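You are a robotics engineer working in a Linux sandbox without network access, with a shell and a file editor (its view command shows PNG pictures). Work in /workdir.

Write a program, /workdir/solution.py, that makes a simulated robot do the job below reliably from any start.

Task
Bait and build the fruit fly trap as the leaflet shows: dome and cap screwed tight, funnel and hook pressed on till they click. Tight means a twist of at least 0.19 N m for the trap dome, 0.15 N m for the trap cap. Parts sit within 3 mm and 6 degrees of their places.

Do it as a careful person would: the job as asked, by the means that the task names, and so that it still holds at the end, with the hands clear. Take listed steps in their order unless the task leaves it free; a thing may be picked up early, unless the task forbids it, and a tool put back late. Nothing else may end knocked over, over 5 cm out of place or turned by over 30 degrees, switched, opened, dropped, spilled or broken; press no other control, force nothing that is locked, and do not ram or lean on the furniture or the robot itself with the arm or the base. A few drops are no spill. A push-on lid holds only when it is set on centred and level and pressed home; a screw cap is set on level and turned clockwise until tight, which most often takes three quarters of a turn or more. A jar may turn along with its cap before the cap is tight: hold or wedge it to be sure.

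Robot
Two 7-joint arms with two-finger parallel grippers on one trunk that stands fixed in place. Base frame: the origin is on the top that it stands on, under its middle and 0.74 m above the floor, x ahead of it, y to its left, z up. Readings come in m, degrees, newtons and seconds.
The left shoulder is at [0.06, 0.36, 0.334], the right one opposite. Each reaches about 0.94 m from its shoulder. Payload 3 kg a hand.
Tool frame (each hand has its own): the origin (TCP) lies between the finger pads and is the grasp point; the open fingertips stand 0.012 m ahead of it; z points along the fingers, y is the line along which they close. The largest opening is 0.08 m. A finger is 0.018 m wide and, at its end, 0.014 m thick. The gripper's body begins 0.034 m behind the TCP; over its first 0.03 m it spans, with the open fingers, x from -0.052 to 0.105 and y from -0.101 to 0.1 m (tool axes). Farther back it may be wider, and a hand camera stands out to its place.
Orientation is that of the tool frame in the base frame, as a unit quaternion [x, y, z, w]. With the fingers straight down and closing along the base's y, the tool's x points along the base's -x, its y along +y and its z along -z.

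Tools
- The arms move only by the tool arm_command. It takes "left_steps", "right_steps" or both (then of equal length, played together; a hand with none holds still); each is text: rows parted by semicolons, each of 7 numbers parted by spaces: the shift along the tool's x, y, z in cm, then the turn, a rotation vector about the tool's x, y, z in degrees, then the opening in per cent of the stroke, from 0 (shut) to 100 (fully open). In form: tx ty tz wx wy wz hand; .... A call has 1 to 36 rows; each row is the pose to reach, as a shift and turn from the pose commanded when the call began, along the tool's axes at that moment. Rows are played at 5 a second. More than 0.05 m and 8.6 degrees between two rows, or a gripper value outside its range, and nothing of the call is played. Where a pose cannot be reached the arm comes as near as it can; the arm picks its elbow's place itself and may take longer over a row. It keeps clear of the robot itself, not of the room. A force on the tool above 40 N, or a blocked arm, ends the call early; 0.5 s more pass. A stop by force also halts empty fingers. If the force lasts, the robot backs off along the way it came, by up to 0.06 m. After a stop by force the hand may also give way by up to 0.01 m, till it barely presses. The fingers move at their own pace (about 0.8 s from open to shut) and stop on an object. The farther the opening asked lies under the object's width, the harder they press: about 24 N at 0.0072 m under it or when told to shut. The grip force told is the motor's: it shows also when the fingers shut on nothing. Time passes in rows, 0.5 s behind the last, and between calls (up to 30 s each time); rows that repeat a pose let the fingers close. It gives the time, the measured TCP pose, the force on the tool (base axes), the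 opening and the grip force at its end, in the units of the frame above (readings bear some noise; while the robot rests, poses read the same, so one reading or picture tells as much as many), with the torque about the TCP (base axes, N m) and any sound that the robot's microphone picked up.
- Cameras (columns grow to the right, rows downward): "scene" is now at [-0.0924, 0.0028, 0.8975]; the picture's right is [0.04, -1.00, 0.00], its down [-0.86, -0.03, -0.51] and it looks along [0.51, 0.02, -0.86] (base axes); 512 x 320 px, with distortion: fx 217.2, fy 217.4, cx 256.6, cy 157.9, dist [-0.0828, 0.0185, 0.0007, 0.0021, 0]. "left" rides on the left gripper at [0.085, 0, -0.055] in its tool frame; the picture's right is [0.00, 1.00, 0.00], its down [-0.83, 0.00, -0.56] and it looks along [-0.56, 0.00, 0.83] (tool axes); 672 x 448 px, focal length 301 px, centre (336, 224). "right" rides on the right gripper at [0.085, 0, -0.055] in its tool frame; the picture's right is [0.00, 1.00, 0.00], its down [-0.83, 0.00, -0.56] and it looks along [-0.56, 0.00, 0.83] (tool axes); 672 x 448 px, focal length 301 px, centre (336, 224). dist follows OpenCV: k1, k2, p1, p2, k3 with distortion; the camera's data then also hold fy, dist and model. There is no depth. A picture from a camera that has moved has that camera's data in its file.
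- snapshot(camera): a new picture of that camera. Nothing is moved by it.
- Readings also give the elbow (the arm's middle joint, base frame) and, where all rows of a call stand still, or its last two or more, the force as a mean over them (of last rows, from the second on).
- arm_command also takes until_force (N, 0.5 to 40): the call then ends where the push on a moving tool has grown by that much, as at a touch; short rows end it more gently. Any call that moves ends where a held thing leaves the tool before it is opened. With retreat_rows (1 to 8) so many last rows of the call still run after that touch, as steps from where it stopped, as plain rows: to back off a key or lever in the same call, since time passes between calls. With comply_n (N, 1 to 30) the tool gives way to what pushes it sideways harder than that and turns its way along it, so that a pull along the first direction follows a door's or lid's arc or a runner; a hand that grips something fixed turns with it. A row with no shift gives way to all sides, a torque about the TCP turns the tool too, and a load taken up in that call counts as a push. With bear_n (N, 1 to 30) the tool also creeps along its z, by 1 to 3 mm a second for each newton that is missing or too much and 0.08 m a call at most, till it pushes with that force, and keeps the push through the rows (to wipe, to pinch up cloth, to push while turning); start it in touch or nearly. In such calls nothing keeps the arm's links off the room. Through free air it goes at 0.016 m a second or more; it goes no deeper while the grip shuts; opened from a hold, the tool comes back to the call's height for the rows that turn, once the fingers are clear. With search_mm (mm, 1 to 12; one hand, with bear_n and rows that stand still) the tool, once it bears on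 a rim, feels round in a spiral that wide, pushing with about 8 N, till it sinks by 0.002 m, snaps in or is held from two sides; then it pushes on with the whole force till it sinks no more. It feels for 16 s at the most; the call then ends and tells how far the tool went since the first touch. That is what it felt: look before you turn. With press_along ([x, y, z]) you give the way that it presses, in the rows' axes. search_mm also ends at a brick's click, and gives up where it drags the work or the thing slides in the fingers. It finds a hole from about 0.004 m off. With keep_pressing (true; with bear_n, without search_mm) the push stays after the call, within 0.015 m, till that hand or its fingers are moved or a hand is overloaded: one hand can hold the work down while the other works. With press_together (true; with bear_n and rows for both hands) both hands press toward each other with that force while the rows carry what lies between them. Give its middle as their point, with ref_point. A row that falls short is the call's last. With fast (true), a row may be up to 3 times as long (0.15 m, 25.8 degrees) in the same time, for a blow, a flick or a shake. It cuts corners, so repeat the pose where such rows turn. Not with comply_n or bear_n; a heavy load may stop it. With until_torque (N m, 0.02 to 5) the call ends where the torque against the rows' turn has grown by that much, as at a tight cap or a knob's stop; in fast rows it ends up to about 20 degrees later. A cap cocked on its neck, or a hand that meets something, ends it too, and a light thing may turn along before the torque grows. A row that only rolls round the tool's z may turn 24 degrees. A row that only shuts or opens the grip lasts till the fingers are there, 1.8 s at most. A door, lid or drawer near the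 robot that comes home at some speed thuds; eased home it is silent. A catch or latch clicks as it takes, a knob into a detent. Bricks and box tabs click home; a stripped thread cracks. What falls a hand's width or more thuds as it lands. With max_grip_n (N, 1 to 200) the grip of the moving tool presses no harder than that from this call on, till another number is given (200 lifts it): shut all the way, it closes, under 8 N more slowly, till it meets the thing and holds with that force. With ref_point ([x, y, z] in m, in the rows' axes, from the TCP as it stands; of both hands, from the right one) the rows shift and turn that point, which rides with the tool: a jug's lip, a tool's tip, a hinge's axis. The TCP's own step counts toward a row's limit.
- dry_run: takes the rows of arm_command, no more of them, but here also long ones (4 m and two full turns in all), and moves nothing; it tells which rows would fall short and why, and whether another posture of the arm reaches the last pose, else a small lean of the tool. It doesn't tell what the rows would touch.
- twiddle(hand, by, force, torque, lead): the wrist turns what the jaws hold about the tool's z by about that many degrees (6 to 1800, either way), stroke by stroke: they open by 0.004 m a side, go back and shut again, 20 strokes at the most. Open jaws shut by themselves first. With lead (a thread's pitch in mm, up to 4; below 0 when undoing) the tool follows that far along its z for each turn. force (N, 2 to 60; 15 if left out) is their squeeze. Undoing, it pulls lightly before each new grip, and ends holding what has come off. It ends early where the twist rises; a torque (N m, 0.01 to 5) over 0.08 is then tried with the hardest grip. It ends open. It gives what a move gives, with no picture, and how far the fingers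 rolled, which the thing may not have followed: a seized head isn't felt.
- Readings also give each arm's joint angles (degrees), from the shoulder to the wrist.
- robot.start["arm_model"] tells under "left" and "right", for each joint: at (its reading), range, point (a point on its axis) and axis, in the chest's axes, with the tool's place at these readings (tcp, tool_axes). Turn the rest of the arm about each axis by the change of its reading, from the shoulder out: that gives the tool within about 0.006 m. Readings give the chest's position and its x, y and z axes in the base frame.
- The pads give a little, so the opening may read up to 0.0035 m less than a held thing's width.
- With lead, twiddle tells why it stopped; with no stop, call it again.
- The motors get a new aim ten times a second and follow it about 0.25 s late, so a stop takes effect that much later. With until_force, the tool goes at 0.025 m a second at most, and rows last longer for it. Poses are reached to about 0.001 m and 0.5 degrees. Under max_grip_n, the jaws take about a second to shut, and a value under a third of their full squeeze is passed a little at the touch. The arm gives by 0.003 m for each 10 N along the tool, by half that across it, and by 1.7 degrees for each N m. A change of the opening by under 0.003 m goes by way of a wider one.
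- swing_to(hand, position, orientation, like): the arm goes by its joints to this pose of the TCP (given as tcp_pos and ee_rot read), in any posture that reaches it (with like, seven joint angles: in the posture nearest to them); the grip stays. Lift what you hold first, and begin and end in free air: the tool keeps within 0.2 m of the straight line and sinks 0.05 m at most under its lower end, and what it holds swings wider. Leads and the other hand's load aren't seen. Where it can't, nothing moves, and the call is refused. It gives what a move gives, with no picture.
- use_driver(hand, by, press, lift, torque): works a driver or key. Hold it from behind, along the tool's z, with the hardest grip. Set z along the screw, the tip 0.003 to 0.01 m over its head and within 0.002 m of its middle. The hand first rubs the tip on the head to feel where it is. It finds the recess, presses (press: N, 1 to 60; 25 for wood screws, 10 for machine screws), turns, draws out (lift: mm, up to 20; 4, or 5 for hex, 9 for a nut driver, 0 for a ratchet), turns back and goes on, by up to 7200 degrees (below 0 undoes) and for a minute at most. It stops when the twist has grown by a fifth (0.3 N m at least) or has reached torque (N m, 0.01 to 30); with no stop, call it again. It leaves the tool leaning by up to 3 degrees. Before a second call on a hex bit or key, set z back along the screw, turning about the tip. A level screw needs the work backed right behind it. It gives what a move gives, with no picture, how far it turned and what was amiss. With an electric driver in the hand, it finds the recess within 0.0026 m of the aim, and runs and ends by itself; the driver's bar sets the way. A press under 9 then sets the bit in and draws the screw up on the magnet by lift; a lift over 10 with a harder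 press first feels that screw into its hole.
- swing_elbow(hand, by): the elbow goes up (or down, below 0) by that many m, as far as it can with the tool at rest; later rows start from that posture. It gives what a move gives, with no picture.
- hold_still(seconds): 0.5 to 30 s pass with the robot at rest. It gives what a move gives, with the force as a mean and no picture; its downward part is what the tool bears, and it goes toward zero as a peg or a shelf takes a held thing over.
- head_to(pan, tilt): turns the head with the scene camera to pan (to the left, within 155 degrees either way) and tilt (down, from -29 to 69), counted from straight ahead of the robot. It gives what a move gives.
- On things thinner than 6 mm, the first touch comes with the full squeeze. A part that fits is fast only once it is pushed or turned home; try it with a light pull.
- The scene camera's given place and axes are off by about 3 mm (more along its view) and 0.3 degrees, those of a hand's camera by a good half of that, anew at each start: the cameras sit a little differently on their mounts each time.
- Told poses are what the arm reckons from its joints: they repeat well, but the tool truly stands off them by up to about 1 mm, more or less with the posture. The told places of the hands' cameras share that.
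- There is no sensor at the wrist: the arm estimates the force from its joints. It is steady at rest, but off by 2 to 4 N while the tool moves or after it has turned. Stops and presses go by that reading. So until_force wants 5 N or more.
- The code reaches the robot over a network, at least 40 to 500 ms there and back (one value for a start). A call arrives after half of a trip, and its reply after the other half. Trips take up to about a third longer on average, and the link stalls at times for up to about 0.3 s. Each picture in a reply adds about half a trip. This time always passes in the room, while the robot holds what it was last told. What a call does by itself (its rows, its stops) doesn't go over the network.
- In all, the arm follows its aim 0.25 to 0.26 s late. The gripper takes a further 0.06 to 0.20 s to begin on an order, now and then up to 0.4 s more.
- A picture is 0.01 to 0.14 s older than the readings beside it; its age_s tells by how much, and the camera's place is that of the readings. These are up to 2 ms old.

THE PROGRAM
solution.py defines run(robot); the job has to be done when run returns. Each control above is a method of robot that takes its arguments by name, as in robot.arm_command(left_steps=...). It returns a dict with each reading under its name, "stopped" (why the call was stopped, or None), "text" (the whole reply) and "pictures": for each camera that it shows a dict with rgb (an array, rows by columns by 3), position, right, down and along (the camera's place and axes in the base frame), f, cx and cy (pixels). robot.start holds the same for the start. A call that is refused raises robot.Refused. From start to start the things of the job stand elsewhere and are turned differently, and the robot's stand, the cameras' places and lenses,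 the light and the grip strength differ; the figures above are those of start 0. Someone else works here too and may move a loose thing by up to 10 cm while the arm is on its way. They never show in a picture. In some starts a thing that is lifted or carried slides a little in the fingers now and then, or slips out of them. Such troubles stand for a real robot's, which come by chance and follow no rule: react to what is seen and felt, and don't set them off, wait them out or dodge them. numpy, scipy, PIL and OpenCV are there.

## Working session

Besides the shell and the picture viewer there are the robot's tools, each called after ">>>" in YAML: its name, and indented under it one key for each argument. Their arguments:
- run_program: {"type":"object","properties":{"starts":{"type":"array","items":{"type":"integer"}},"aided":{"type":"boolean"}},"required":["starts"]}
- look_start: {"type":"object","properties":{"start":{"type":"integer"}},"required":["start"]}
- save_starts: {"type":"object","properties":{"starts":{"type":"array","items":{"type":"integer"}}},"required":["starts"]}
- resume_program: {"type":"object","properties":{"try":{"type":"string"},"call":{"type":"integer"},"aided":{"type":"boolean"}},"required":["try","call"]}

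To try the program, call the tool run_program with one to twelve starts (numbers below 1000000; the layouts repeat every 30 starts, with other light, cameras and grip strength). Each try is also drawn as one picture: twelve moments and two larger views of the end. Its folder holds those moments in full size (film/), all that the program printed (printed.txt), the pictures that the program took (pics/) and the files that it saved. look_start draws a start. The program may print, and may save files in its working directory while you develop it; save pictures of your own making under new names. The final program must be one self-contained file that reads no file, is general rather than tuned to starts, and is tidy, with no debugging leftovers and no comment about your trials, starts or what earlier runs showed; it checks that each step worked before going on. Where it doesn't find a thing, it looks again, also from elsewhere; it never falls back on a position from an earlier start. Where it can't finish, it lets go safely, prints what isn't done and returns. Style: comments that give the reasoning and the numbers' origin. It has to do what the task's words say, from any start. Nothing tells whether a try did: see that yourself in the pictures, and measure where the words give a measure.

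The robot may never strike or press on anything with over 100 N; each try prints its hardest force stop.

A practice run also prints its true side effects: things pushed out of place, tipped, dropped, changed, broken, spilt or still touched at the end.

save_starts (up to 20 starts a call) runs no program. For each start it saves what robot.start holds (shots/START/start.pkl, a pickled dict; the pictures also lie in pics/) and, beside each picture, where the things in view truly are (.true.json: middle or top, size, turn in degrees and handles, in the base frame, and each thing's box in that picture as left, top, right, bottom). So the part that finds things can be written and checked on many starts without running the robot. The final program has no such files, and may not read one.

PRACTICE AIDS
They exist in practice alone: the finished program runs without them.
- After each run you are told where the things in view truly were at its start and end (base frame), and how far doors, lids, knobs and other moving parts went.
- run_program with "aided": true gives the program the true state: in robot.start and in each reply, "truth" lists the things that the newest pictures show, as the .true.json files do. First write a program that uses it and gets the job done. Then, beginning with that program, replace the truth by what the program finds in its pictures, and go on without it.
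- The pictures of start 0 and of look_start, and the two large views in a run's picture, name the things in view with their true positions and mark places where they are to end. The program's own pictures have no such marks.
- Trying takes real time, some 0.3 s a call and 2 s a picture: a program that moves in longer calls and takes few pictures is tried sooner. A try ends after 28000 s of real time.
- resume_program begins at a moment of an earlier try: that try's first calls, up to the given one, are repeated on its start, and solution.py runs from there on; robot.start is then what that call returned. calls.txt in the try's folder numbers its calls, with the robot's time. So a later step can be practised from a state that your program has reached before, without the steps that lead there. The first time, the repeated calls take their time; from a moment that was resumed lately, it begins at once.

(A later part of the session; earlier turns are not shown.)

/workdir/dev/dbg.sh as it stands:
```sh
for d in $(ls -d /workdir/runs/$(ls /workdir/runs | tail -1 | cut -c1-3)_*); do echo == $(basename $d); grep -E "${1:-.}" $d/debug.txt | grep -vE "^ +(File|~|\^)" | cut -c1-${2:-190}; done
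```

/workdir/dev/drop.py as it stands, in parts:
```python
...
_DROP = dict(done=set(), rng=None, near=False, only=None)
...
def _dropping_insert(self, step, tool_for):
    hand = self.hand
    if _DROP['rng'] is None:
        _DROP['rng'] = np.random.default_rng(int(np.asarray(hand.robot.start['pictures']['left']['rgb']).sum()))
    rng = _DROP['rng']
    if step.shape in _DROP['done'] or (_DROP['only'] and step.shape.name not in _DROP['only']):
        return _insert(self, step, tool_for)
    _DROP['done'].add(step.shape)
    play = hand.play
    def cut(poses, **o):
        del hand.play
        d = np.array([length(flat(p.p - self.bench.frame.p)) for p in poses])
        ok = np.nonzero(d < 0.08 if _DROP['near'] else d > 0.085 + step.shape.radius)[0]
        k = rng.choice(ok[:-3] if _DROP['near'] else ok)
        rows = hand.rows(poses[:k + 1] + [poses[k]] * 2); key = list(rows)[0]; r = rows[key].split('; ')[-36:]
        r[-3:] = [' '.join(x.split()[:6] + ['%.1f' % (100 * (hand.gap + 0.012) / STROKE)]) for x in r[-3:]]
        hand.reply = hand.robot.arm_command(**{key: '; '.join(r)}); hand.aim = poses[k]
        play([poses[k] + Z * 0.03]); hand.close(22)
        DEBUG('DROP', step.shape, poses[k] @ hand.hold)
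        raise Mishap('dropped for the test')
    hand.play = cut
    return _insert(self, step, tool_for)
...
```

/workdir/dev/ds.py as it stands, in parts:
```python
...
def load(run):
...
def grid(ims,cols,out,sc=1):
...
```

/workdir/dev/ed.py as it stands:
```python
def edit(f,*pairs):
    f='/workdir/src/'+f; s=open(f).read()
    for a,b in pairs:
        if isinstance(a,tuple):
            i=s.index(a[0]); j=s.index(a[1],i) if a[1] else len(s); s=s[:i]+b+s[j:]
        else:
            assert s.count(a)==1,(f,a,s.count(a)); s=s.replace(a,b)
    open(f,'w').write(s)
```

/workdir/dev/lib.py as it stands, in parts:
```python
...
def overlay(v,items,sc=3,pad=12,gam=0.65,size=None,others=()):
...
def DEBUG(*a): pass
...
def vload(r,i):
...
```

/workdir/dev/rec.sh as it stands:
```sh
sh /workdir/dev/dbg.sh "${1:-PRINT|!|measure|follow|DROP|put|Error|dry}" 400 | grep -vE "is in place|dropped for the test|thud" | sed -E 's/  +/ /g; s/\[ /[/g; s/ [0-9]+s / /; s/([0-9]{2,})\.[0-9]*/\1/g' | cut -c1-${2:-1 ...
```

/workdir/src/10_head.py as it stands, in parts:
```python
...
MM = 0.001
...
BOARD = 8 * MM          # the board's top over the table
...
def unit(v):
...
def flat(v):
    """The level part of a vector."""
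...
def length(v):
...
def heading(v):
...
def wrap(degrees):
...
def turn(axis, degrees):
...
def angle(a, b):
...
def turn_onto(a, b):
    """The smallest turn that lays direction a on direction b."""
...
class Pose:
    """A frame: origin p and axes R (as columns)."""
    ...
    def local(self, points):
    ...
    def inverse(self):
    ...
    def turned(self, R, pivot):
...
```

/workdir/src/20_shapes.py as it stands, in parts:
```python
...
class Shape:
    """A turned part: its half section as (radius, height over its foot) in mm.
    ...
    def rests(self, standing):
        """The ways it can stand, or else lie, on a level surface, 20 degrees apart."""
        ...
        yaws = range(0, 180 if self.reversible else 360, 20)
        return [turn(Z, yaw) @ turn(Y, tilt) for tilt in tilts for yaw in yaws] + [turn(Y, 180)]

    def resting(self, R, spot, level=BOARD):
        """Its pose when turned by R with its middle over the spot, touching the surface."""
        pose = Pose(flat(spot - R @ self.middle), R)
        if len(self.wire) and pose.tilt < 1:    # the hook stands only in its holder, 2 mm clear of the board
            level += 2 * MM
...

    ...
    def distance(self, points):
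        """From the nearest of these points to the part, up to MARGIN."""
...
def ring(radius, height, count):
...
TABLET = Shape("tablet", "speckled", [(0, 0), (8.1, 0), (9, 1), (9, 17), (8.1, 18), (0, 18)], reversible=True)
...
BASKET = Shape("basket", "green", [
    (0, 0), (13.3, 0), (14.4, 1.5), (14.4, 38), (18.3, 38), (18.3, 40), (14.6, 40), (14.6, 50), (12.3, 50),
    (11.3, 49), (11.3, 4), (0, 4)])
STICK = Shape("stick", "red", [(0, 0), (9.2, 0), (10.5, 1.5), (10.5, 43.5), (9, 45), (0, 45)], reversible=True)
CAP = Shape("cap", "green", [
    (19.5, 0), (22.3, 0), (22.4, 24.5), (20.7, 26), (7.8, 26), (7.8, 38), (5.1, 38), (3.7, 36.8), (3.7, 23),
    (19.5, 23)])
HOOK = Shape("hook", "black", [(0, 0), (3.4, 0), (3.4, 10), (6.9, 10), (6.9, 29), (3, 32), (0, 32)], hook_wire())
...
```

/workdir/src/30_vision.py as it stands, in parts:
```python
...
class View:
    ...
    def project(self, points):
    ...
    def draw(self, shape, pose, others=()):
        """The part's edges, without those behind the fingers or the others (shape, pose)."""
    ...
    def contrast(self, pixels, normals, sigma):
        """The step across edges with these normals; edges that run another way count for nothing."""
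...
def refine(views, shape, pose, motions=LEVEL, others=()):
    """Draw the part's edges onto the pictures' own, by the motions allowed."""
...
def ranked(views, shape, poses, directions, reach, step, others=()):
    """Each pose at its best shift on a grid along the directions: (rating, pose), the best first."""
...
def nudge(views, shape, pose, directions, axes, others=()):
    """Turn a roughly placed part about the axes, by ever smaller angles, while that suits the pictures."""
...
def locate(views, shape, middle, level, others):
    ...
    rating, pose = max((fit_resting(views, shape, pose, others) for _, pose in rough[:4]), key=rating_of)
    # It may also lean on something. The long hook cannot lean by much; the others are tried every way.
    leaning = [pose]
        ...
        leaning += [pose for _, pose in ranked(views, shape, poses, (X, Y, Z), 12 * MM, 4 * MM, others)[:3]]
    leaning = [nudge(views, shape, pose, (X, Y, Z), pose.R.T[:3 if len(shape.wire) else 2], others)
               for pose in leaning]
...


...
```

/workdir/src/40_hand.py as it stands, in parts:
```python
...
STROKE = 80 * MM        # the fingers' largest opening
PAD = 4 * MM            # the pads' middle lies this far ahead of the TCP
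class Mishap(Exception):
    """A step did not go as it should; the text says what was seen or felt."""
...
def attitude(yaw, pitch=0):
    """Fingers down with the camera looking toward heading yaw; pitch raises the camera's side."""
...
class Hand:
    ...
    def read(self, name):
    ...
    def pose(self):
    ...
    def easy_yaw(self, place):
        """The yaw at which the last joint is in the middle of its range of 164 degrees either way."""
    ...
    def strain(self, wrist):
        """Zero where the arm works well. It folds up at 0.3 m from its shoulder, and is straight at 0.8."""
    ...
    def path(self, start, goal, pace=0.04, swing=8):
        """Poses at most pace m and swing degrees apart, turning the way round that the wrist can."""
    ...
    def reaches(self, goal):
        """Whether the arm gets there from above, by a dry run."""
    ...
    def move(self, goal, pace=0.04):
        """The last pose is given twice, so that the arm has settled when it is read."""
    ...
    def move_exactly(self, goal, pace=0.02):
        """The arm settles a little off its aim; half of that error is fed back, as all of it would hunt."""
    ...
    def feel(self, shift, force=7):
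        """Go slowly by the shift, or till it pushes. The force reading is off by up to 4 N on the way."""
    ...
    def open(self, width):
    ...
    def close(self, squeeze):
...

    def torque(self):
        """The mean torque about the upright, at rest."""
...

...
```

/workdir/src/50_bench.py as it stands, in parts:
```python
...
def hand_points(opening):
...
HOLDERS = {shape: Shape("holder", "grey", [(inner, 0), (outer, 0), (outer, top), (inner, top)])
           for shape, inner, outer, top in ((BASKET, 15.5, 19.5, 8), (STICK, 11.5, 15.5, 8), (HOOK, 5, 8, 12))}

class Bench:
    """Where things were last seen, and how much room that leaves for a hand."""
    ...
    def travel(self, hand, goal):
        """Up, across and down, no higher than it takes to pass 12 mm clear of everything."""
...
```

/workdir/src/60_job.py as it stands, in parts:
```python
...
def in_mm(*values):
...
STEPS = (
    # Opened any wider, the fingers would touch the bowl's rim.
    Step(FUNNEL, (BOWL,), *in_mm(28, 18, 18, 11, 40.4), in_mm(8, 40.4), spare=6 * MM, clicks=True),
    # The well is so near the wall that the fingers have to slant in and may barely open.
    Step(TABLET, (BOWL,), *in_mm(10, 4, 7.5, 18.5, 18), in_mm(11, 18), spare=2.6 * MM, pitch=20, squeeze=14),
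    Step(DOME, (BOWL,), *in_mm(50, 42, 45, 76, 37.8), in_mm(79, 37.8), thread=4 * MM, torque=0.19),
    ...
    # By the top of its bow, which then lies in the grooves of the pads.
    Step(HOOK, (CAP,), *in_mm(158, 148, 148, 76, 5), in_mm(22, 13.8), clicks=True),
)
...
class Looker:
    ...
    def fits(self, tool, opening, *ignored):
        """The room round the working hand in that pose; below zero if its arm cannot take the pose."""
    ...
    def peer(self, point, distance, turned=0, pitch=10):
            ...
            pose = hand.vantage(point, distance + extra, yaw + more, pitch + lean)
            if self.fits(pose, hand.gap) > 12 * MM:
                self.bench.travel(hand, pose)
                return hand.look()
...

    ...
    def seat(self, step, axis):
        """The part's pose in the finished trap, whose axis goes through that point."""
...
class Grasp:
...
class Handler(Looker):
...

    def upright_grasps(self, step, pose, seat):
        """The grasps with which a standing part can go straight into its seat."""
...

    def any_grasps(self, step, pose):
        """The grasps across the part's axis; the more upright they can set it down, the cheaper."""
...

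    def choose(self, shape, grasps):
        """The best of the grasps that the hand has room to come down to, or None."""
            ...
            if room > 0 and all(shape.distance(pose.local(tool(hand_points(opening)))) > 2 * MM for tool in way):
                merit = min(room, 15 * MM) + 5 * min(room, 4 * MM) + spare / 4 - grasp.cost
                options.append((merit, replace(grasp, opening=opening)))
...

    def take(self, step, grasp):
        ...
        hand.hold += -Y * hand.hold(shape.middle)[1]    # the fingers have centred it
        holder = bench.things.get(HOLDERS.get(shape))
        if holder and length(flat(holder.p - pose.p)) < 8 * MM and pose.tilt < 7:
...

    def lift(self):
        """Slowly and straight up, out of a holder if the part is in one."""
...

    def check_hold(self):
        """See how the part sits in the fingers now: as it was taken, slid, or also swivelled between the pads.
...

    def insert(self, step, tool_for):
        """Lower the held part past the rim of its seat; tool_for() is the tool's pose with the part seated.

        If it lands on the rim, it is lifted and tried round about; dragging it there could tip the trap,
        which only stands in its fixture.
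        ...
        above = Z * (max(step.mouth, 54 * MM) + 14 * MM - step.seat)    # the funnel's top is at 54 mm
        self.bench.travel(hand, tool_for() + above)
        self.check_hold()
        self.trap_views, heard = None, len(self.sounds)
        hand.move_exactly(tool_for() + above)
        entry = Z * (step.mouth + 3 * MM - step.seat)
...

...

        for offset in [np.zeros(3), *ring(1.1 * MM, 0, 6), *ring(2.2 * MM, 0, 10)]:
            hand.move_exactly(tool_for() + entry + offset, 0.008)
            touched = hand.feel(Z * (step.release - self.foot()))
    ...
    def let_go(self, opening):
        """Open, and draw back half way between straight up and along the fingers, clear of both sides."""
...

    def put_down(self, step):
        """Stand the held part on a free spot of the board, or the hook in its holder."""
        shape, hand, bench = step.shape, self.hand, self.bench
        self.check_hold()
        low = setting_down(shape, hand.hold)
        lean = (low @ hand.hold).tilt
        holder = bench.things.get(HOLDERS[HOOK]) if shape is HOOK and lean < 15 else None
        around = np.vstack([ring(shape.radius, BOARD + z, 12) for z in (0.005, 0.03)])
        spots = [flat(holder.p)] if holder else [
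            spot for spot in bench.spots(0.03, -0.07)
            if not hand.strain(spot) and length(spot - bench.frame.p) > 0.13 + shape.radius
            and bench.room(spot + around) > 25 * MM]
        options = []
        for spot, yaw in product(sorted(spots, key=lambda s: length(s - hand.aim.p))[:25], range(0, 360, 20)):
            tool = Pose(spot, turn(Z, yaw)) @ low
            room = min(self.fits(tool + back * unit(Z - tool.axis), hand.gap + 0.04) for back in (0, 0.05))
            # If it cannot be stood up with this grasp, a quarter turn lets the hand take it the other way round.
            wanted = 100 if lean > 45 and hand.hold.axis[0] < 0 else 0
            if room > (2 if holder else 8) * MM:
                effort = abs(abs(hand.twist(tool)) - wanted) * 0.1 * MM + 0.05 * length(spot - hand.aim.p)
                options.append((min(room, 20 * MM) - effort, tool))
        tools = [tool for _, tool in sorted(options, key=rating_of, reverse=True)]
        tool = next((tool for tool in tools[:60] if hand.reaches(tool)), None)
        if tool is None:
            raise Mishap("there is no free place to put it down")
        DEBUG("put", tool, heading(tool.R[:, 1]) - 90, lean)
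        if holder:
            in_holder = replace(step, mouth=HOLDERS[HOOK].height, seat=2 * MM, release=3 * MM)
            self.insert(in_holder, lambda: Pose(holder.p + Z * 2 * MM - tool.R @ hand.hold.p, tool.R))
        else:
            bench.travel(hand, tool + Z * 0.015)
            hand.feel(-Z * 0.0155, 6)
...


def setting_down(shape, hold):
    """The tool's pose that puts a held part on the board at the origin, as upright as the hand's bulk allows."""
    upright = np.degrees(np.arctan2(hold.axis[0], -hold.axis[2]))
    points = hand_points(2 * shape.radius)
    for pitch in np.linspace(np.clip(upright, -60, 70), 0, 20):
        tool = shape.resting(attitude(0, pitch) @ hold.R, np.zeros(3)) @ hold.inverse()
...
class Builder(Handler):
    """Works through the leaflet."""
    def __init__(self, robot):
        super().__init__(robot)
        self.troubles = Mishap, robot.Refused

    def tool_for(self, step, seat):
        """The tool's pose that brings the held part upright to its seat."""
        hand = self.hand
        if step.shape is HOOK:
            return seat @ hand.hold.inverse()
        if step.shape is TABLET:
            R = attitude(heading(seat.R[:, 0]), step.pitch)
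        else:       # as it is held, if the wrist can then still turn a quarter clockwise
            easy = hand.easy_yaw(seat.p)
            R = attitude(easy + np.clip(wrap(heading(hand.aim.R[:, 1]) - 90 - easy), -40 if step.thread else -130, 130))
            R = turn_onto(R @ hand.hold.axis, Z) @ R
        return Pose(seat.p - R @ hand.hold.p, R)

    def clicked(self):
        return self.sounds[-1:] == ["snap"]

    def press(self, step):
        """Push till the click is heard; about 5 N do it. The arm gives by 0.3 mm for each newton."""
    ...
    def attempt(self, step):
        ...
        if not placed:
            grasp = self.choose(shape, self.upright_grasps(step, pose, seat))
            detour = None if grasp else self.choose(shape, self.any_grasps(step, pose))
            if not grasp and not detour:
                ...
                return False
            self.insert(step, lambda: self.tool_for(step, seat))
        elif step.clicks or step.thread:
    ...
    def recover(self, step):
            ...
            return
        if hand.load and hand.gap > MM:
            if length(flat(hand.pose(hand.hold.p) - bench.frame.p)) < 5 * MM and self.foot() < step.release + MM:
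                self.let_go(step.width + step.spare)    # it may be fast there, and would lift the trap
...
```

View /tmp/a.png

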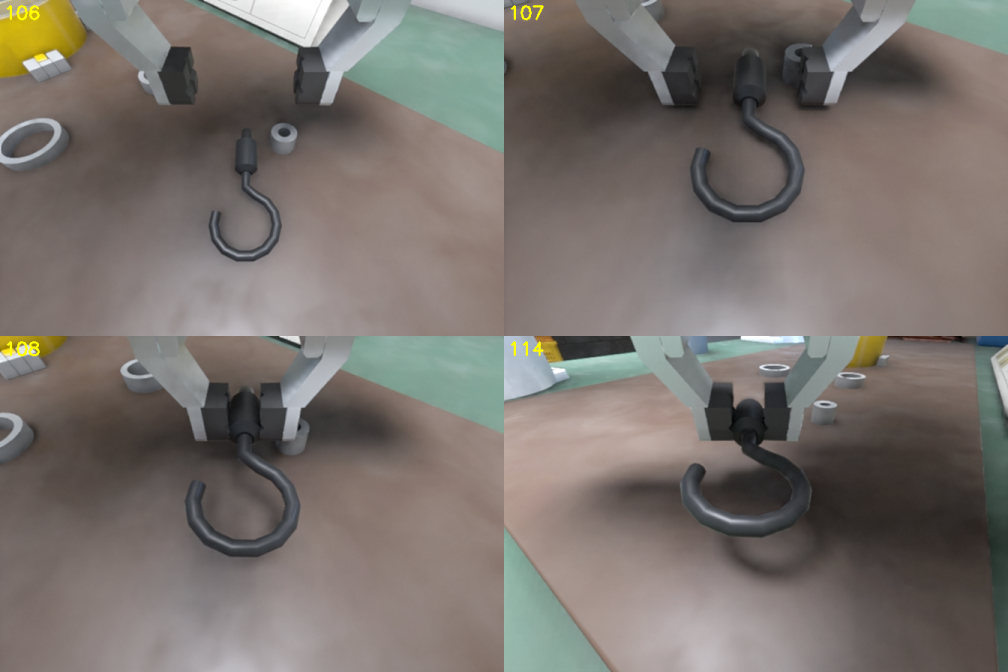

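```bash
cd /workdir/dev && cat >> lib.py <<'E'
class FakeRobot:
    Refused=RuntimeError
    start={f'{s}_{k}':v for s in('left','right') for k,v in (('tcp_pos',[.4,.2*(1 if s=='left' else -1),.25]),('ee_rot',[0,1,0,0]),('finger_gap',.08))}
    def dry_run(s,**k): return dict(text='every row is in reach')
def fake(n,side='right'):
    b=Builder(FakeRobot()); b.bench=Bench(Pose((.345,.04,BOARD))); b.hand=b.hands[side=='right']
    home=dict(funnel=(.305,.2),tablet=(.405,.2),dome=(.385,.33),cap=(.325,-.21),basket=(.305,-.11),stick=(.405,-.11),hook=(.425,-.23))
    for i,s in enumerate(STEPS):
        h=Pose((*home[s.shape.name],BOARD),turn(Z,90))
        b.bench.things[s.shape]=b.seat(s,b.bench.frame.p) if i<n else h
        if i<n: b.built.append(s.shape)
        if s.shape in HOLDERS: b.bench.things[HOLDERS[s.shape]]=h
    return b
E
cat > h1.py <<'E'
from lib import *
V=[vload('020_start11',i) for i in (101,102,103,106,112)]
ims=[]
for sh,p,ri,ro,top in ((HOOK,(.425,-.23),np.arange(3.5,5.3,.3),np.arange(7,10,.4),np.arange(8,14,.7)),(STICK,(.405,-.11),np.arange(10.5,13,.4),np.arange(14,17,.4),np.arange(5,13,.7)),(BASKET,(.305,-.11),np.arange(14.5,17,.4),np.arange(18,21,.4),np.arange(5,13,.7))):
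    mk=lambda a,b,c:Shape('h','clear' if 0 else 'grey',[(a,0),(b,0),(b,c),(a,c)])
    P=Pose((*p,BOARD)); cur=[np.median(ri),np.median(ro),np.median(top)]
    def sc(s,P):
        return np.concatenate([v.contrast(v.project(d.points),d.normals,.6) for v in V for d in [v.draw(s,P)] if len(d.points)]).mean()
    for it in range(3):
        P=refine(V,mk(*cur),P)
        for k,r in enumerate((ri,ro,top)):
            cur[k]=max(r,key=lambda x:sc(mk(*cur[:k],x,*cur[k+1:]),P))
    print(sh.name,np.array(cur),P.p/MM); ims+=[overlay(v,[(mk(*cur),P)],size=220) for v in (V[2],V[3])]
grid(ims,6,'/tmp/a.png')
b=fake(6); P=b.bench.things[HOOK]=HOOK.resting(turn(Z,-54)@turn(Y,95)@turn(Z,90),np.array([.43,-.33,0]))
for g in b.any_grasps(STEPS[6],P):
    if abs(g.tool.R[2,1])<.1: print('yaw %.0f pitch %.0f cost %.1f room %.1f self %.1f'%(heading(g.tool.R[:,1])-90,np.degrees(np.arcsin(g.tool.R[2,0])),g.cost/MM,b.fits(g.tool,.044,HOOK)/MM,HOOK.distance(P.local(g.tool(hand_points(.044))))/MM),g.tool.p[2]/MM)
E
python h1.py
```

```text
hook [ 3.8  8.6 12.2] [ 424.7 -230.     8. ]
stick [10.9 15.6  9.2] [ 405.   -110.34    8.  ]
basket [15.3 19.6  8.5] [ 305.77 -111.16    8.  ]
yaw -54 pitch -30 cost 32.0 room 32.1 self 15.0 24.642304845413264
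yaw -54 pitch -15 cost 25.0 room 40.0 self 15.0 23.549890843942766
yaw -54 pitch 0 cost 18.1 room 40.0 self 15.0 23.468612408433632
yaw -54 pitch 15 cost 15.1 room 38.2 self 15.0 23.549890843942766
yaw -54 pitch 30 cost 11.1 room 31.0 self 15.0 24.642304845413264
yaw -54 pitch 45 cost 8.4 room -12.5 self 14.2 24.70279579551077
yaw -234 pitch -30 cost 5.1 room 8.0 self 15.0 24.642304845413268
yaw -234 pitch -15 cost 7.8 room 28.9 self 15.0 23.54989084394277
yaw -234 pitch 0 cost 10.8 room 40.0 self 15.0 23.468612408433632
yaw -234 pitch 15 cost 17.9 room 40.0 self 15.0 23.54989084394277
yaw -234 pitch 30 cost 25.0 room 32.1 self 15.0 24.64230484541327
yaw -234 pitch 45 cost 33.2 room 22.2 self 15.0 24.702795795510774
```

View /tmp/a.png

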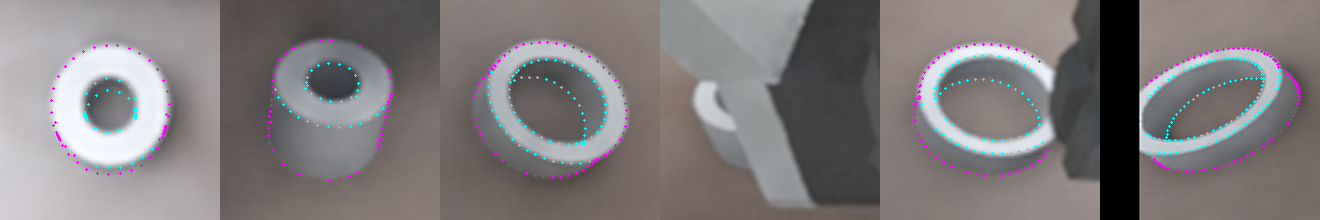

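```bash
cd /workdir && grep -A4 -m1 " dry " runs/020_start12/debug.txt | cut -c1-380 | sed -n '1p;5p'; python - <<'E'
import sys; sys.path.insert(0,'/workdir/dev')
from ed import edit
edit('50_bench.py',("((BASKET, 15.5, 19.5, 8), (STICK, 11.5, 15.5, 8), (HOOK, 5, 8, 12))","((BASKET, 15.3, 19.6, 9), (STICK, 11, 15.6, 9), (HOOK, 3.8, 8.6, 12))"))
edit('20_shapes.py',("    def resting(self",'''    def leans(self):
        """The ways it may lean on something: any, about 22 degrees apart; the long hook only a little."""
        if len(self.wire):
            return ([turn(way, 18) @ R for R in self.rests(True) for way in ring(1, 0, 8)]
                    + [turn(R[:, 0], lean) @ R for R in self.rests(False) for lean in (-18, 18)])
        return [turn(Z, yaw) @ turn(Y, tilt) for tilt in range(0, 91 if self.reversible else 181, 22)
                for yaw in np.arange(0, 360, 22 / max(np.sin(np.radians(tilt)), 0.05))]

    def resting(self'''),
("""        return [turn(Z, yaw) @ turn(Y, tilt) for tilt in tilts for yaw in yaws] + [turn(Y, 180)]""",
"""        upside_down = [] if self.reversible else [turn(Y, 180)]
        return [turn(Z, yaw) @ turn(Y, tilt) for tilt in tilts for yaw in yaws] + upside_down"""),
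("# the hook stands only in its holder, 2 mm clear of the board","# the hook's holder keeps it 2 mm clear of the board"))
edit('30_vision.py',(("    # It may also lean on something.","    leaning = [nudge("),'''    leaning = [Pose(middle - R @ shape.middle, R) for R in shape.leans()]
    leaning = [pose] + [pose for _, pose in ranked(views, shape, leaning, (X, Y, Z), 12 * MM, 4 * MM, others)[:4]]
'''))
edit('60_job.py',
("in_mm(22, 13.8), clicks=True)","in_mm(24, 13.8), spare=50 * MM, clicks=True)"),
("            if self.fits(pose, hand.gap) > 12 * MM:\n","            if self.fits(pose, hand.gap) > 12 * MM and hand.reaches(pose):\n"),
(("    def upright_grasps(","    def choose("),'''    def direct_grasps(self, step, pose, seat):
        """The grasps with which the part can go straight into its seat."""
        if step.shape is HOOK:      # it has room all round up there, so it may be held from any side
            for tool, width, hold in self.cross_grasps(step, pose):
                seated = seat @ hold.inverse()
                if self.fits(seated, width + 20 * MM, HOOK, CAP) > 5 * MM and self.hand.reaches(seated):
                    yield Grasp(tool, width, (0.3 * angle(seated.axis, -Z) + 0.1 * angle(tool.axis, -Z)) * MM)
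        elif pose.tilt < 7:
            for yaw in range(-180, 180, 15):
                R = attitude(yaw, step.pitch)
                # Held aslant, a part would swivel into the groove down the pads' middle, so it goes beside that.
                tool = Pose(pose(Z * step.grip) - R @ (Z * PAD + X * 6.5 * MM * bool(step.pitch)), R)
                yield Grasp(tool, step.width, abs(yaw) * 0.04 * MM)

    def detour_grasps(self, step, pose):
        """The grasps with which it can be put down elsewhere; the more upright, the better."""
        for tool, width, hold in self.cross_grasps(step, pose):
            lean = (setting_down(step.shape, hold) @ hold).tilt
            yield Grasp(tool, width, (0.6 * lean + 0.1 * angle(tool.axis, -Z) + 20 * abs(tool.R[2, 1])) * MM)

    def cross_grasps(self, step, pose):
        """All grasps across the part's axis that keep the hand off the board: (tool, width, hold)."""
        shape, level = step.shape, self.bench.level(pose.p)
        ends = [pose] + [pose.turned(turn(pose.R[:, 0], 180), pose(shape.middle))] * shape.reversible
        across = unit(np.cross(Z, pose.axis)) if 7 < pose.tilt < 173 else pose.R[:, 1]
        (height, width), rolls = step.waist, range(0, 360, 20)
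        if shape is HOOK and pose.tilt < 30:
            (height, width), rolls, across = (step.grip, step.width), (0, 180), pose.R[:, 1]
        for end, roll, pitch in product(ends, rolls, range(-48, 65, 16)):
            y = turn(pose.axis, roll) @ across
            if abs(y[2]) > 0.45:
                continue
            z = unit(y * y[2] - Z)
            R = turn(y, pitch) @ np.transpose([np.cross(y, z), y, z])
            # The axis passes 4 mm beside the pads' middle, where their two grooves cross.
            beside = np.cross(y, end.axis) * np.clip(3 * np.cross(y, end.axis) @ R[:, 2], -1, 1)
            tool = Pose(end(Z * height) - PAD * R[:, 2] - 4 * MM * beside, R)
            lift = max(level + 1.5 * MM - tool(hand_points(width + 20 * MM))[:, 2].min(), 0)
            if lift < 3.5 * MM:
                yield tool + Z * lift, width, (tool + Z * lift).inverse() @ end

'''),
("merit = min(room, 15 * MM) + 5","merit = min(room, 12 * MM) + 5"),
(("        holder = bench.things.get(HOLDERS.get(shape))","    def lift("),"\n"),
(("    def insert(self","        If it lands on the rim"),'''    def tool_for(self, step, seat):
        """The tool's pose that brings the held part upright to its seat."""
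        hand = self.hand
        if step.shape is HOOK:
            return seat @ hand.hold.inverse()
        if step.shape is TABLET:
            R = attitude(heading(seat.R[:, 0]), step.pitch)
        else:       # as it is held, if the wrist can then still turn a quarter clockwise
            easy = hand.easy_yaw(seat.p)
            R = attitude(easy + np.clip(wrap(heading(hand.aim.R[:, 1]) - 90 - easy), -40 if step.thread else -130, 130))
            R = turn_onto(R @ hand.hold.axis, Z) @ R
        return Pose(seat.p - R @ hand.hold.p, R)

    def insert(self, step, seat):
        """Lower the held part past the rim of its seat.

'''),
("self.bench.travel(hand, tool_for() + above)","self.bench.travel(hand, self.tool_for(step, seat) + above)"),
("hand.move_exactly(tool_for() + above)","hand.move_exactly(self.tool_for(step, seat) + above)"),
("hand.move_exactly(tool_for() + entry","hand.move_exactly(self.tool_for(step, seat) + entry"),
(("    def put_down(","def setting_down("),'''    def put_down(self, step):
        """Put the held part on a free spot of the board, as upright as the grasp allows."""
        shape, hand, bench = step.shape, self.hand, self.bench
        with suppress(Mishap):      # then the guarded way down has to find the board
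            self.check_hold()
        low = setting_down(shape, hand.hold)
        lean = (low @ hand.hold).tilt
        # If it is left lying, a quarter turn lets the hand take it either way round next time.
        twist = 90 if lean > 45 else 0
        handy = bench.frame(0.04 * X + 0.21 * Y * np.sign(bench.frame.local(hand.aim.p)[1] or 1))
        around = np.vstack([ring(shape.radius, BOARD + z, 12) for z in (0.005, 0.03)] + [Z * 0.015])
        spots = [spot for spot in bench.spots(0.03, -0.07) if not hand.strain(spot)
                 and length(spot - bench.frame.p) > 0.14 + shape.radius and bench.room(spot + around) > 25 * MM]
        options = []
        for spot, yaw in product(sorted(spots, key=lambda spot: length(spot - handy))[:25], range(0, 360, 20)):
            tool = Pose(spot, turn(Z, yaw)) @ low
            room = min(self.fits(tool + back * unit(Z - tool.axis), hand.gap + 0.03) for back in (0, 0.05))
            if room > 8 * MM:
                effort = abs(abs(hand.twist(tool)) - twist) * 0.1 * MM + 0.05 * length(spot - handy)
                options.append((min(room, 20 * MM) - effort, tool))
        tools = [tool for _, tool in sorted(options, key=rating_of, reverse=True)]
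        tool = next((tool for tool in tools[:10] + tools[10::5] if hand.reaches(tool)), None)
        if tool is None:
            raise Mishap("there is no free place to put it down")
        DEBUG("put", tool, heading(tool.R[:, 1]) - 90, lean)
        bench.travel(hand, tool + Z * 0.03)
        hand.feel(-Z * 0.0305, 6)
        self.let_go(hand.gap + 0.03)


'''),
("""    points = hand_points(2 * shape.radius)
    for pitch in np.linspace(np.clip(upright, -60, 70), 0, 20):""","""    points = hand_points(2 * shape.radius)
    for pitch in np.linspace(0 if shape is HOOK else np.clip(upright, -60, 70), 0, 20):     # the hook cannot stand"""),
(("        self.troubles = Mishap, robot.Refused\n","    def clicked("),"        self.troubles = Mishap, robot.Refused\n\n"),
("self.upright_grasps(step, pose, seat)","self.direct_grasps(step, pose, seat)"),
("self.any_grasps(step, pose)","self.detour_grasps(step, pose)"),
("self.insert(step, lambda: self.tool_for(step, seat))","self.insert(step, seat)"),
("        if hand.load and hand.gap > MM:\n","        if hand.load and hand.still_holds():\n"),
)
edit('40_hand.py',("    def torque(self):",'''    def still_holds(self):
        """Given time, fingers that have lost their part shut further than the thinnest part allows."""
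        self.reply = self.robot.hold_still(seconds=2)
        return self.gap > 3 * MM

    def torque(self):'''))
s=open('/workdir/dev/drop.py').read()
s=s.replace("    play = hand.play\n","""    if _DROP.get('topple'):
        for _ in range(500):
            spot = flat(hand.aim.p) + flat(rng.uniform(-.07, .07, 3)); yaw = rng.uniform(-180, 180)
            pitch = rng.choice([-1, 1]) * rng.uniform(*((25, 45) if step.shape in (HOOK,) else (40, 60) if step.shape in (STICK, BASKET) else (65, 85))) + step.pitch
            tool = Pose(spot + Z * 0.14, attitude(yaw, pitch))
            if self.fits(tool, .06) > .015 and self.bench.room(spot + ring(.02, .015, 8)) > .01 and hand.reaches(tool): break
        self.bench.travel(hand, tool); load = hand.load; hand.open(STROKE); hand.move(hand.aim + Z * .05); hand.close(22); hand.load = load
        DEBUG('DROP', step.shape, tool @ hand.hold)
        raise Mishap('dropped for the test')
    play = hand.play
""")
open('/workdir/dev/drop.py','w').write(s)
E
echo "_DROP.update(topple=True, only=('funnel','tablet','basket','stick','cap','hook'))" > dev/opt.py; sh dev/mk.sh dev/drop.py dev/opt.py
```

```text
324 v68 629s dry [393.  -75.6  53. ] tilt 180 left hand would fall short: row 10, 11, 12, 13, 14, 15, 16 (row 10: the arm would meet the robot's body; short by 0.002 m and 95.0 degrees; another posture of the arm reaches the last pose)
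331 v69 636s over stick 0.84 [393.1 -76.    8. ] ERR[ 0.1 -0.  -0.5] yaw -30.00 pitch 0.00 51.00
```

>>> run_program:
  starts: [13,14,15]
  aided: true

```text
start 13: the program ran to its end; ended at 197 s after 639 calls; force stops 0; side effects: none; picture: runs/021_start13/film.png
truly, at the start (base frame, m): lure basket middle [0.305, -0.11, 0.033], turned -90.0 degrees; lure stick middle [0.405, -0.11, 0.031], turned -90.0 degrees; entry funnel middle [0.305, 0.2, 0.026], turned -90.0 degrees; trap dome middle [0.385, 0.33, 0.052], turned -90.0 degrees; trap cap middle [0.325, -0.21, 0.027], turned -90.0 degrees; hanging hook middle [0.425, -0.23, 0.051], turned -90.0 degrees; fly trap leaflet middle [0.639, 0.038, 0.133], turned -90.0 degrees; trap bowl middle [0.345, 0.04, 0.033], turned -90.0 degrees; fly trap board middle [0.345, 0.04, 0.01], turned -90.0 degrees
truly, at the end (base frame, m): yeast tablet middle [0.405, 0.2, 0.017], turned -90.0 degrees; lure basket middle [0.305, -0.11, 0.033], turned -90.0 degrees; lure stick middle [0.405, -0.11, 0.031], turned -90.0 degrees; entry funnel middle [0.284, 0.18, 0.025], turned 28.0 degrees; trap dome middle [0.385, 0.33, 0.052], turned -90.0 degrees; trap cap middle [0.325, -0.21, 0.027], turned -90.0 degrees; folded orange t-shirt middle [0.344, 0.658, 0.029], turned -89.0 degrees; folded orange t-shirt middle [0.338, 0.663, 0.01], turned -91.0 degrees; trap bowl middle [0.345, 0.039, 0.033], turned -90.0 degrees; fly trap board middle [0.345, 0.04, 0.01], turned -90.0 degrees; orange t-shirt middle [0.644, 0.674, 0.05], its own corners (two of the hem, then the upper outer ends) [[0.741, 0.631, 0.006], [0.709, 0.649, 0.005], [0.74, 0.714, 0.034], [0.739, 0.7, 0.008]], the middle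 of its top edge [0.587, 0.694, 0.085], 12% lying open; laundry tub middle [0.639, 0.68, 0.04], turned -90.0 degrees

start 14: the program ran to its end; ended at 1328 s after 772 calls; force stops 0; side effects: none; picture: runs/021_start14/film.png
truly, at the start (base frame, m): lure basket middle [0.305, -0.11, 0.033], turned -90.0 degrees; lure stick middle [0.405, -0.11, 0.031], turned -90.0 degrees; entry funnel middle [0.305, 0.2, 0.026], turned -90.0 degrees; trap dome middle [0.385, 0.33, 0.052], turned -90.0 degrees; trap cap middle [0.325, -0.21, 0.027], turned -90.0 degrees; hanging hook middle [0.425, -0.23, 0.051], turned -90.0 degrees; fly trap leaflet middle [0.642, -0.051, 0.133], turned -90.0 degrees
truly, at the end (base frame, m): lure basket middle [0.346, 0.039, 0.125], turned 104.0 degrees; lure stick middle [0.463, -0.169, 0.019], turned 3.0 degrees; entry funnel middle [0.345, 0.039, 0.044], turned -32.0 degrees; trap dome middle [0.345, 0.039, 0.094], turned 61.0 degrees; trap cap middle [0.325, -0.21, 0.027], turned -90.0 degrees; hanging hook middle [0.425, -0.23, 0.051], turned -90.0 degrees; folded orange t-shirt middle [0.343, 0.658, 0.029], turned -89.0 degrees; folded orange t-shirt middle [0.337, 0.663, 0.01], turned -91.0 degrees; orange t-shirt middle [0.643, 0.674, 0.05], its own corners (two of the hem, then the upper outer ends) [[0.74, 0.632, 0.006], [0.709, 0.65, 0.005], [0.74, 0.714, 0.034], [0.739, 0.7, 0.008]], the middle of its top edge [0.587, 0.695, 0.085], 12% lying open; laundry tub middle [0.639, 0.68, 0.04], turned -90.0 degrees

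start 15: the program ran to its end; ended at 453 s after 298 calls; force stops 0; side effects: none; picture: runs/021_start15/film.png
truly, at the start (base frame, m): yeast tablet middle [0.405, 0.2, 0.017], turned -90.0 degrees; lure basket middle [0.305, -0.11, 0.033], turned -90.0 degrees; lure stick middle [0.405, -0.11, 0.031], turned -90.0 degrees; entry funnel middle [0.305, 0.2, 0.026], turned -90.0 degrees; trap dome middle [0.385, 0.33, 0.052], turned -90.0 degrees; trap cap middle [0.325, -0.21, 0.027], turned -90.0 degrees; hanging hook middle [0.425, -0.23, 0.051], turned -90.0 degrees; fly trap leaflet middle [0.645, 0.044, 0.133], turned -90.0 degrees; trap bowl middle [0.345, 0.04, 0.033], turned -90.0 degrees; fly trap board middle [0.345, 0.04, 0.01], turned -90.0 degrees; orange t-shirt middle [0.643, 0.674, 0.05], its own corners (two of the hem, then the upper outer ends) [[0.74, 0.632, 0.006], [0.709, 0.65, 0.005], [0.74, 0.714, 0.034], [0.739, 0.7, 0.008]], the middle of its top edge [0.587, 0.695, 0.085], 12% lying open; laundry tub middle [0.639, 0.68, 0.04], turned -90.0 degrees
truly, at the end (base frame, m): yeast tablet middle [0.304, 0.215, 0.017], turned -87.0 degrees; lure basket middle [0.305, -0.11, 0.033], turned -90.0 degrees; lure stick middle [0.405, -0.11, 0.031], turned -90.0 degrees; entry funnel middle [0.346, 0.04, 0.044], turned 151.0 degrees; trap dome middle [0.385, 0.33, 0.052], turned -90.0 degrees; trap cap middle [0.325, -0.21, 0.027], turned -90.0 degrees; hanging hook middle [0.425, -0.23, 0.051], turned -90.0 degrees; folded orange t-shirt middle [0.343, 0.658, 0.029], turned -89.0 degrees; folded orange t-shirt middle [0.337, 0.663, 0.01], turned -91.0 degrees; orange t-shirt middle [0.643, 0.674, 0.05],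 its own corners (two of the hem, then the upper outer ends) [[0.74, 0.632, 0.006], [0.709, 0.65, 0.005], [0.74, 0.714, 0.034], [0.739, 0.7, 0.008]], the middle of its top edge [0.587, 0.695, 0.085], 12% lying open; laundry tub middle [0.639, 0.68, 0.04], turned -90.0 degrees
```

```bash
cd /workdir; sh dev/rec.sh "PRINT|!|measure|follow|put|Error" 120; grep -c " dry " runs/021*/debug.txt;  grep -h " dry " runs/021*/debug.txt | grep -oE "\(row [0-9]+: [^)]*\)" | sed -E 's/[0-9.]+/N/g' | sort | uniq -c | sort -rn | head -5
```

```text
== 021_start13
96 v6 PRINT The funnel: there is no room to look from.
150 v6 PRINT The funnel: there is no room to look from.
204 v6 PRINT The funnel: there is no room to look from.
258 v6 PRINT The funnel: there is no room to look from.
312 v6 PRINT The funnel: there is no room to look from.
366 v6 PRINT The funnel: there is no room to look from.
420 v6 PRINT The funnel: there is no room to look from.
474 v6 PRINT The funnel: there is no room to look from.
528 v6 PRINT The funnel: there is no room to look from.
582 v6 PRINT The funnel: there is no room to look from.
636 v6 PRINT The funnel: there is no room to look from.
636 v6 PRINT Stopping, as the funnel did not get into its place. Not done: funnel, tablet, dome, basket, stick, cap, hoo
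== 021_start14
52 v10 measure funnel 0.61 [335 200 31] tilt 113 ERR[0.5 0.2 -0.1] ttilt 111 40
88 v15 put [216 153 27] tilt 125 -140 26
90 v15 ! ['stopped in row 12 (right hand): the held thing left the tool; the commanded pose is now the measured one']
90 v15 PRINT The funnel: the right arm stopped: stopped in row 12 (right hand): the held thing left the tool; the comman
123 v19 measure funnel 0.70 [281 187 31] tilt 113 ERR[0.4 0.4 -0.1] ttilt 113 157
148 v24 put [248 213 33] tilt 145 40 46
163 v27 measure funnel 0.78 [242 208 8. ] ERR[0.2 0.7 0. ] 0.39
245 v41 measure tablet 0.56 [392 157 8. ] ERR[0. -0.3 0. ] ttilt 180 0.02
287 v47 PRINT The dome: it is not where it was.
298 v50 measure dome 0.05 [435 311 64] tilt 98 ERR[94 -15 6.4] -4.53
313 v54 measure dome 0.62 [298 330 8. ] ERR[0.5 0. -0.1] -0.51
405 v67 measure basket 0.75 [250 -53 22] tilt 84 ERR[0.4 0.1 -0.2] ttilt 84 23
424 v72 put [457 -296 41] tilt 139 60 44
441 v75 measure basket 0.71 [458 -301 22] tilt 84 ERR[0. -0.4 -0.2] ttilt 84 56
452 v78 put [402 -294 34] tilt 142 -240 77
468 v81 measure basket 0.73 [411 -311 22] tilt 84 ERR[0. -0.1 -0.2] ttilt 84 120
497 v84 put [265 221 40 ] tilt 117 0.00 21
514 v87 measure basket 0.76 [267 221 8. ] ERR[0.6 0.2 0. ] -0.80
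582 v98 measure stick 0.78 [464 -191 18] tilt 90 ERR[0.3 -0.3 -0.5] ttilt 90 92
589 v100 PRINT The stick: the hand has no room to take it.
600 v103 measure stick 0.78 [464 -191 18] tilt 90 ERR[0.2 -0.3 -0.5] ttilt 90 92
607 v105 PRINT The stick: the hand has no room to take it.
618 v108 measure stick 0.77 [464 -192 18] tilt 90 ERR[0.2 -0.7 -0.5] ttilt 90 92
625 v110 PRINT The stick: the hand has no room to take it.
636 v113 measure stick 0.81 [464 -192 18] tilt 90 ERR[0.2 -0.5 -0.5] ttilt 90 92
643 v115 PRINT The stick: the hand has no room to take it.
654 v118 measure stick 0.80 [464 -191 18] tilt 90 ERR[0.3 -0.4 -0.5] ttilt 90 92
661 v120 PRINT The stick: the hand has no room to take it.
672 v123 measure stick 0.77 [464 -192 18] tilt 90 ERR[0.3 -0.6 -0.5] ttilt 90 92
679 v125 PRINT The stick: the hand has no room to take it.
690 v128 measure stick 0.78 [464 -191 18] tilt 90 ERR[0.2 -0.4 -0.5] ttilt 90 92
697 v130 PRINT The stick: the hand has no room to take it.
708 v133 measure stick 0.77 [464 -191 18] tilt 90 ERR[0.2 -0.4 -0.5] ttilt 90 92
715 v135 PRINT The stick: the hand has no room to take it.
726 v138 measure stick 0.77 [464 -191 18] tilt 90 ERR[0.3 -0.3 -0.5] ttilt 90 92
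733 v140 PRINT The stick: the hand has no room to take it.
744 v143 measure stick 0.76 [464 -191 18] tilt 90 ERR[0.2 -0.4 -0.5] ttilt 90 92
751 v145 PRINT The stick: the hand has no room to take it.
762 v148 measure stick 0.78 [464 -192 18] tilt 90 ERR[0.3 -0.5 -0.5] ttilt 90 92
769 v150 PRINT The stick: the hand has no room to take it.
769 v150 PRINT Stopping, as the stick did not get into its place. Not done: stick, cap, hook.
== 021_start15
63 v10 measure funnel 0.69 [319 230 31] tilt 113 ERR[-0.1 0.3 -0.1] ttilt 112 -19
75 v13 follow stick 0.05 [464 -230 8. ] ERR[59 -120 -0.5]
101 v15 PRINT The funnel: there is no free place to put it down.
118 v16 put [228 172 28] tilt 125 80 25
124 v16 PRINT The funnel: the right arm fell short of its pose.
125 v16 PRINT The funnel: the right arm fell short of its pose.
136 v19 measure funnel 0.77 [228 172 8. ] ERR[0.3 0.5 0. ] -0.23
215 v34 PRINT The tablet: there is no room to look from.
223 v36 PRINT The tablet: there is no room to look from.
231 v38 PRINT The tablet: there is no room to look from.
239 v40 PRINT The tablet: there is no room to look from.
247 v42 PRINT The tablet: there is no room to look from.
255 v44 PRINT The tablet: there is no room to look from.
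263 v46 PRINT The tablet: there is no room to look from.
271 v48 PRINT The tablet: there is no room to look from.
279 v50 PRINT The tablet: there is no room to look from.
287 v52 PRINT The tablet: there is no room to look from.
295 v54 PRINT The tablet: there is no room to look from.
295 v54 PRINT Stopping, as the tablet did not get into its place. Not done: tablet, dome, basket, stick, cap, hook.
runs/021_start13/debug.txt:576
runs/021_start14/debug.txt:68
runs/021_start15/debug.txt:42
    428 (row N: joint N, N at its end (N is at the shoulder)
     93 (row N: joint N at its end (N is at the shoulder)
     38 (row N: the arm would meet the other arm; short by N m and N degrees; no clear posture reaches the last pose from here)
     34 (row N: the arm would meet the other arm; short by N m and N degrees; another posture of the arm reaches the last pose)
     31 (row N: the arm would meet the other arm; short by N m and N degrees; no clear posture reaches the last pose from here; it does with the tool turned by [N, N, N] degrees about the base axes)
```

```bash
cd /workdir && grep -h " dry " runs/021_start13/debug.txt | head -3 | cut -c1-330; grep DROP runs/021_start13/debug.txt| cut -c1-100; grep -E " dry |over|held|reach" runs/021_start15/debug.txt | sed -E 's/row [0-9, ]+\(/(/; s/  +/ /g' | sed -n '2,3p;8,9p;20,22p;38,50p' | cut -c1-200; python - <<'E'
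import pickle,numpy as np
np.set_printoptions(precision=3,suppress=True)
s=pickle.load(open('shots/0/start.pkl','rb'))
m=s['arm_model']; print({k:(v if k not in('left','right') else list(v)) for k,v in m.items()})
for j in m['left']['joints']: print(j)
print({k:v for k,v in m['left'].items() if k!='joints'})
print([j['range'] for j in m['right']['joints']], m['right']['joints'][0])
for i in range(0,20,4):
    s=pickle.load(open(f'shots/{i}/start.pkl','rb')); print(s['chest position'],s['arm_model']['left']['joints'][1]['point'], s['left_joint angles'])
E
```

```text
10 v1 32s dry [353.9  43.3 118.9] tilt 180 right hand would fall short: row 11, 12 (row 11: the arm would meet the robot's body; short by 0.004 m and 58.0 degrees; another posture of the arm reaches the last pose)
11 v1 32s dry [352.2  47.6 118.9] tilt 180 right hand would fall short: row 11, 12, 13 (row 11: the arm would meet the robot's body; short by 0.004 m and 50.0 degrees; another posture of the arm reaches the last pose)
34 v6 66s dry [302.4 153.7 140. ] tilt 96 right hand would fall short: row 8, 9, 10, 11, 12, 13, 14 (row 8: the arm would meet the other arm; short by 0.006 m and 7.0 degrees; another posture of the arm reaches the last pose)
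41 v6 79s DROP funnel [241.8 249.3 134.3] tilt 70 ERR[-33.2  55.  115.4] ttilt 111
11 v1 32s dry [354.9 44.8 118.9] tilt 180 right hand would fall short: (row 11: the arm would meet the robot's body; short by 0.003 m and 50.0 degrees; another posture of the arm reaches the last pose
25 v5 54s over funnel 0.72 [304.8 200.2 8. ] ERR[-0.2 0.2 0. ] yaw 15.00 pitch 0.00 70.40
47 v6 91s dry [234. 237.2 239.5] tilt 160 right hand would fall short: (row 8: the arm would meet the other arm; short by 0.001 m and 5.0 degrees; another posture of the arm reaches the last pose)
48 v6 91s dry [226. 252.1 239.5] tilt 160 right hand would fall short: (row 8: the arm would meet the other arm; short by 0.003 m and 14.0 degrees; another posture of the arm reaches the last pose)
90 v15 161s dry [277. 194.6 28.3] tilt 125 right hand would fall short: (row 11: the arm would meet the other arm; short by 0.004 m and 13.0 degrees; no clear posture reaches the last pose from here; 
91 v15 161s dry [222.1 231.1 28.3] tilt 125 right hand would fall short: (row 9: the arm would meet the other arm; short by 0.006 m and 10.0 degrees; no clear posture reaches the last pose from here; 
92 v15 161s dry [218.9 198.7 28.3] tilt 125 right hand would fall short: (row 9: the arm would meet the other arm; short by 0.004 m and 7.0 degrees; no clear posture reaches the last pose from here; i
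110 v16 170s dry [277. 194.6 28.1] tilt 125 right hand would fall short: (row 11: the arm would meet the other arm; short by 0.003 m and 12.0 degrees; no clear posture reaches the last pose from here;
111 v16 170s dry [222.1 231.1 28.1] tilt 125 right hand would fall short: (row 9: the arm would meet the other arm; short by 0.006 m and 10.0 degrees; no clear posture reaches the last pose from here;
112 v16 170s dry [218.9 198.7 28.1] tilt 125 right hand would fall short: (row 9: the arm would meet the other arm; short by 0.004 m and 7.0 degrees; no clear posture reaches the last pose from here; 
113 v16 170s dry [221.7 201.1 28.1] tilt 125 right hand would fall short: (row 9: the arm would meet the other arm; short by 0.004 m and 7.0 degrees; no clear posture reaches the last pose from here; 
114 v16 170s dry [247.5 225. 28.1] tilt 125 right hand would fall short: (row 10: the arm would meet the other arm; short by 0.004 m and 15.0 degrees; no clear posture reaches the last pose from here;
115 v16 170s dry [247. 195. 28.1] tilt 125 right hand would fall short: (row 10: the arm would meet the other arm; short by 0.003 m and 7.0 degrees; no clear posture reaches the last pose from here; i
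116 v16 170s dry [225.2 202.4 28.1] tilt 125 right hand would fall short: (row 9: the arm would meet the other arm; short by 0.002 m and 3.0 degrees; no clear posture reaches the last pose from here; 
117 v16 170s dry [246.4 191.4 28.1] tilt 125 right hand would fall short: (row 12: the arm would meet the other arm; short by 0.004 m and 13.0 degrees; another posture of the arm reaches the last pose
147 v22 233s over funnel 0.79 [228. 172.7 8. ] ERR[0. 0.7 0. ] yaw 0.00 pitch 0.00 70.40
157 v24 250s held funnel 0.75 [345.3 40.7 75.6] ERR[-0.6 0.7 -0.4] ttilt 1 [-0.3 0.1 0. ] [0.75, 0.77, 0.71]
177 v27 280s over tablet 0.67 [404.8 200. 8. ] ERR[-0.2 0. 0. ] yaw -15.00 pitch 20.00 48.00
196 v28 318s dry [355.7 39.6 118.9] tilt 180 left hand would fall short: (row 10: the arm would meet the robot's body; short by 0.011 m and 59.0 degrees; another posture of the arm reaches the last po
{'left': ['at', 'range', 'point', 'axis', 'slides', 'tcp', 'tool_axes'], 'right': ['at', 'range', 'point', 'axis', 'slides', 'tcp', 'tool_axes']}Traceback (most recent call last):
  File "<stdin>", line 5, in <module>
KeyError: 'joints'
```

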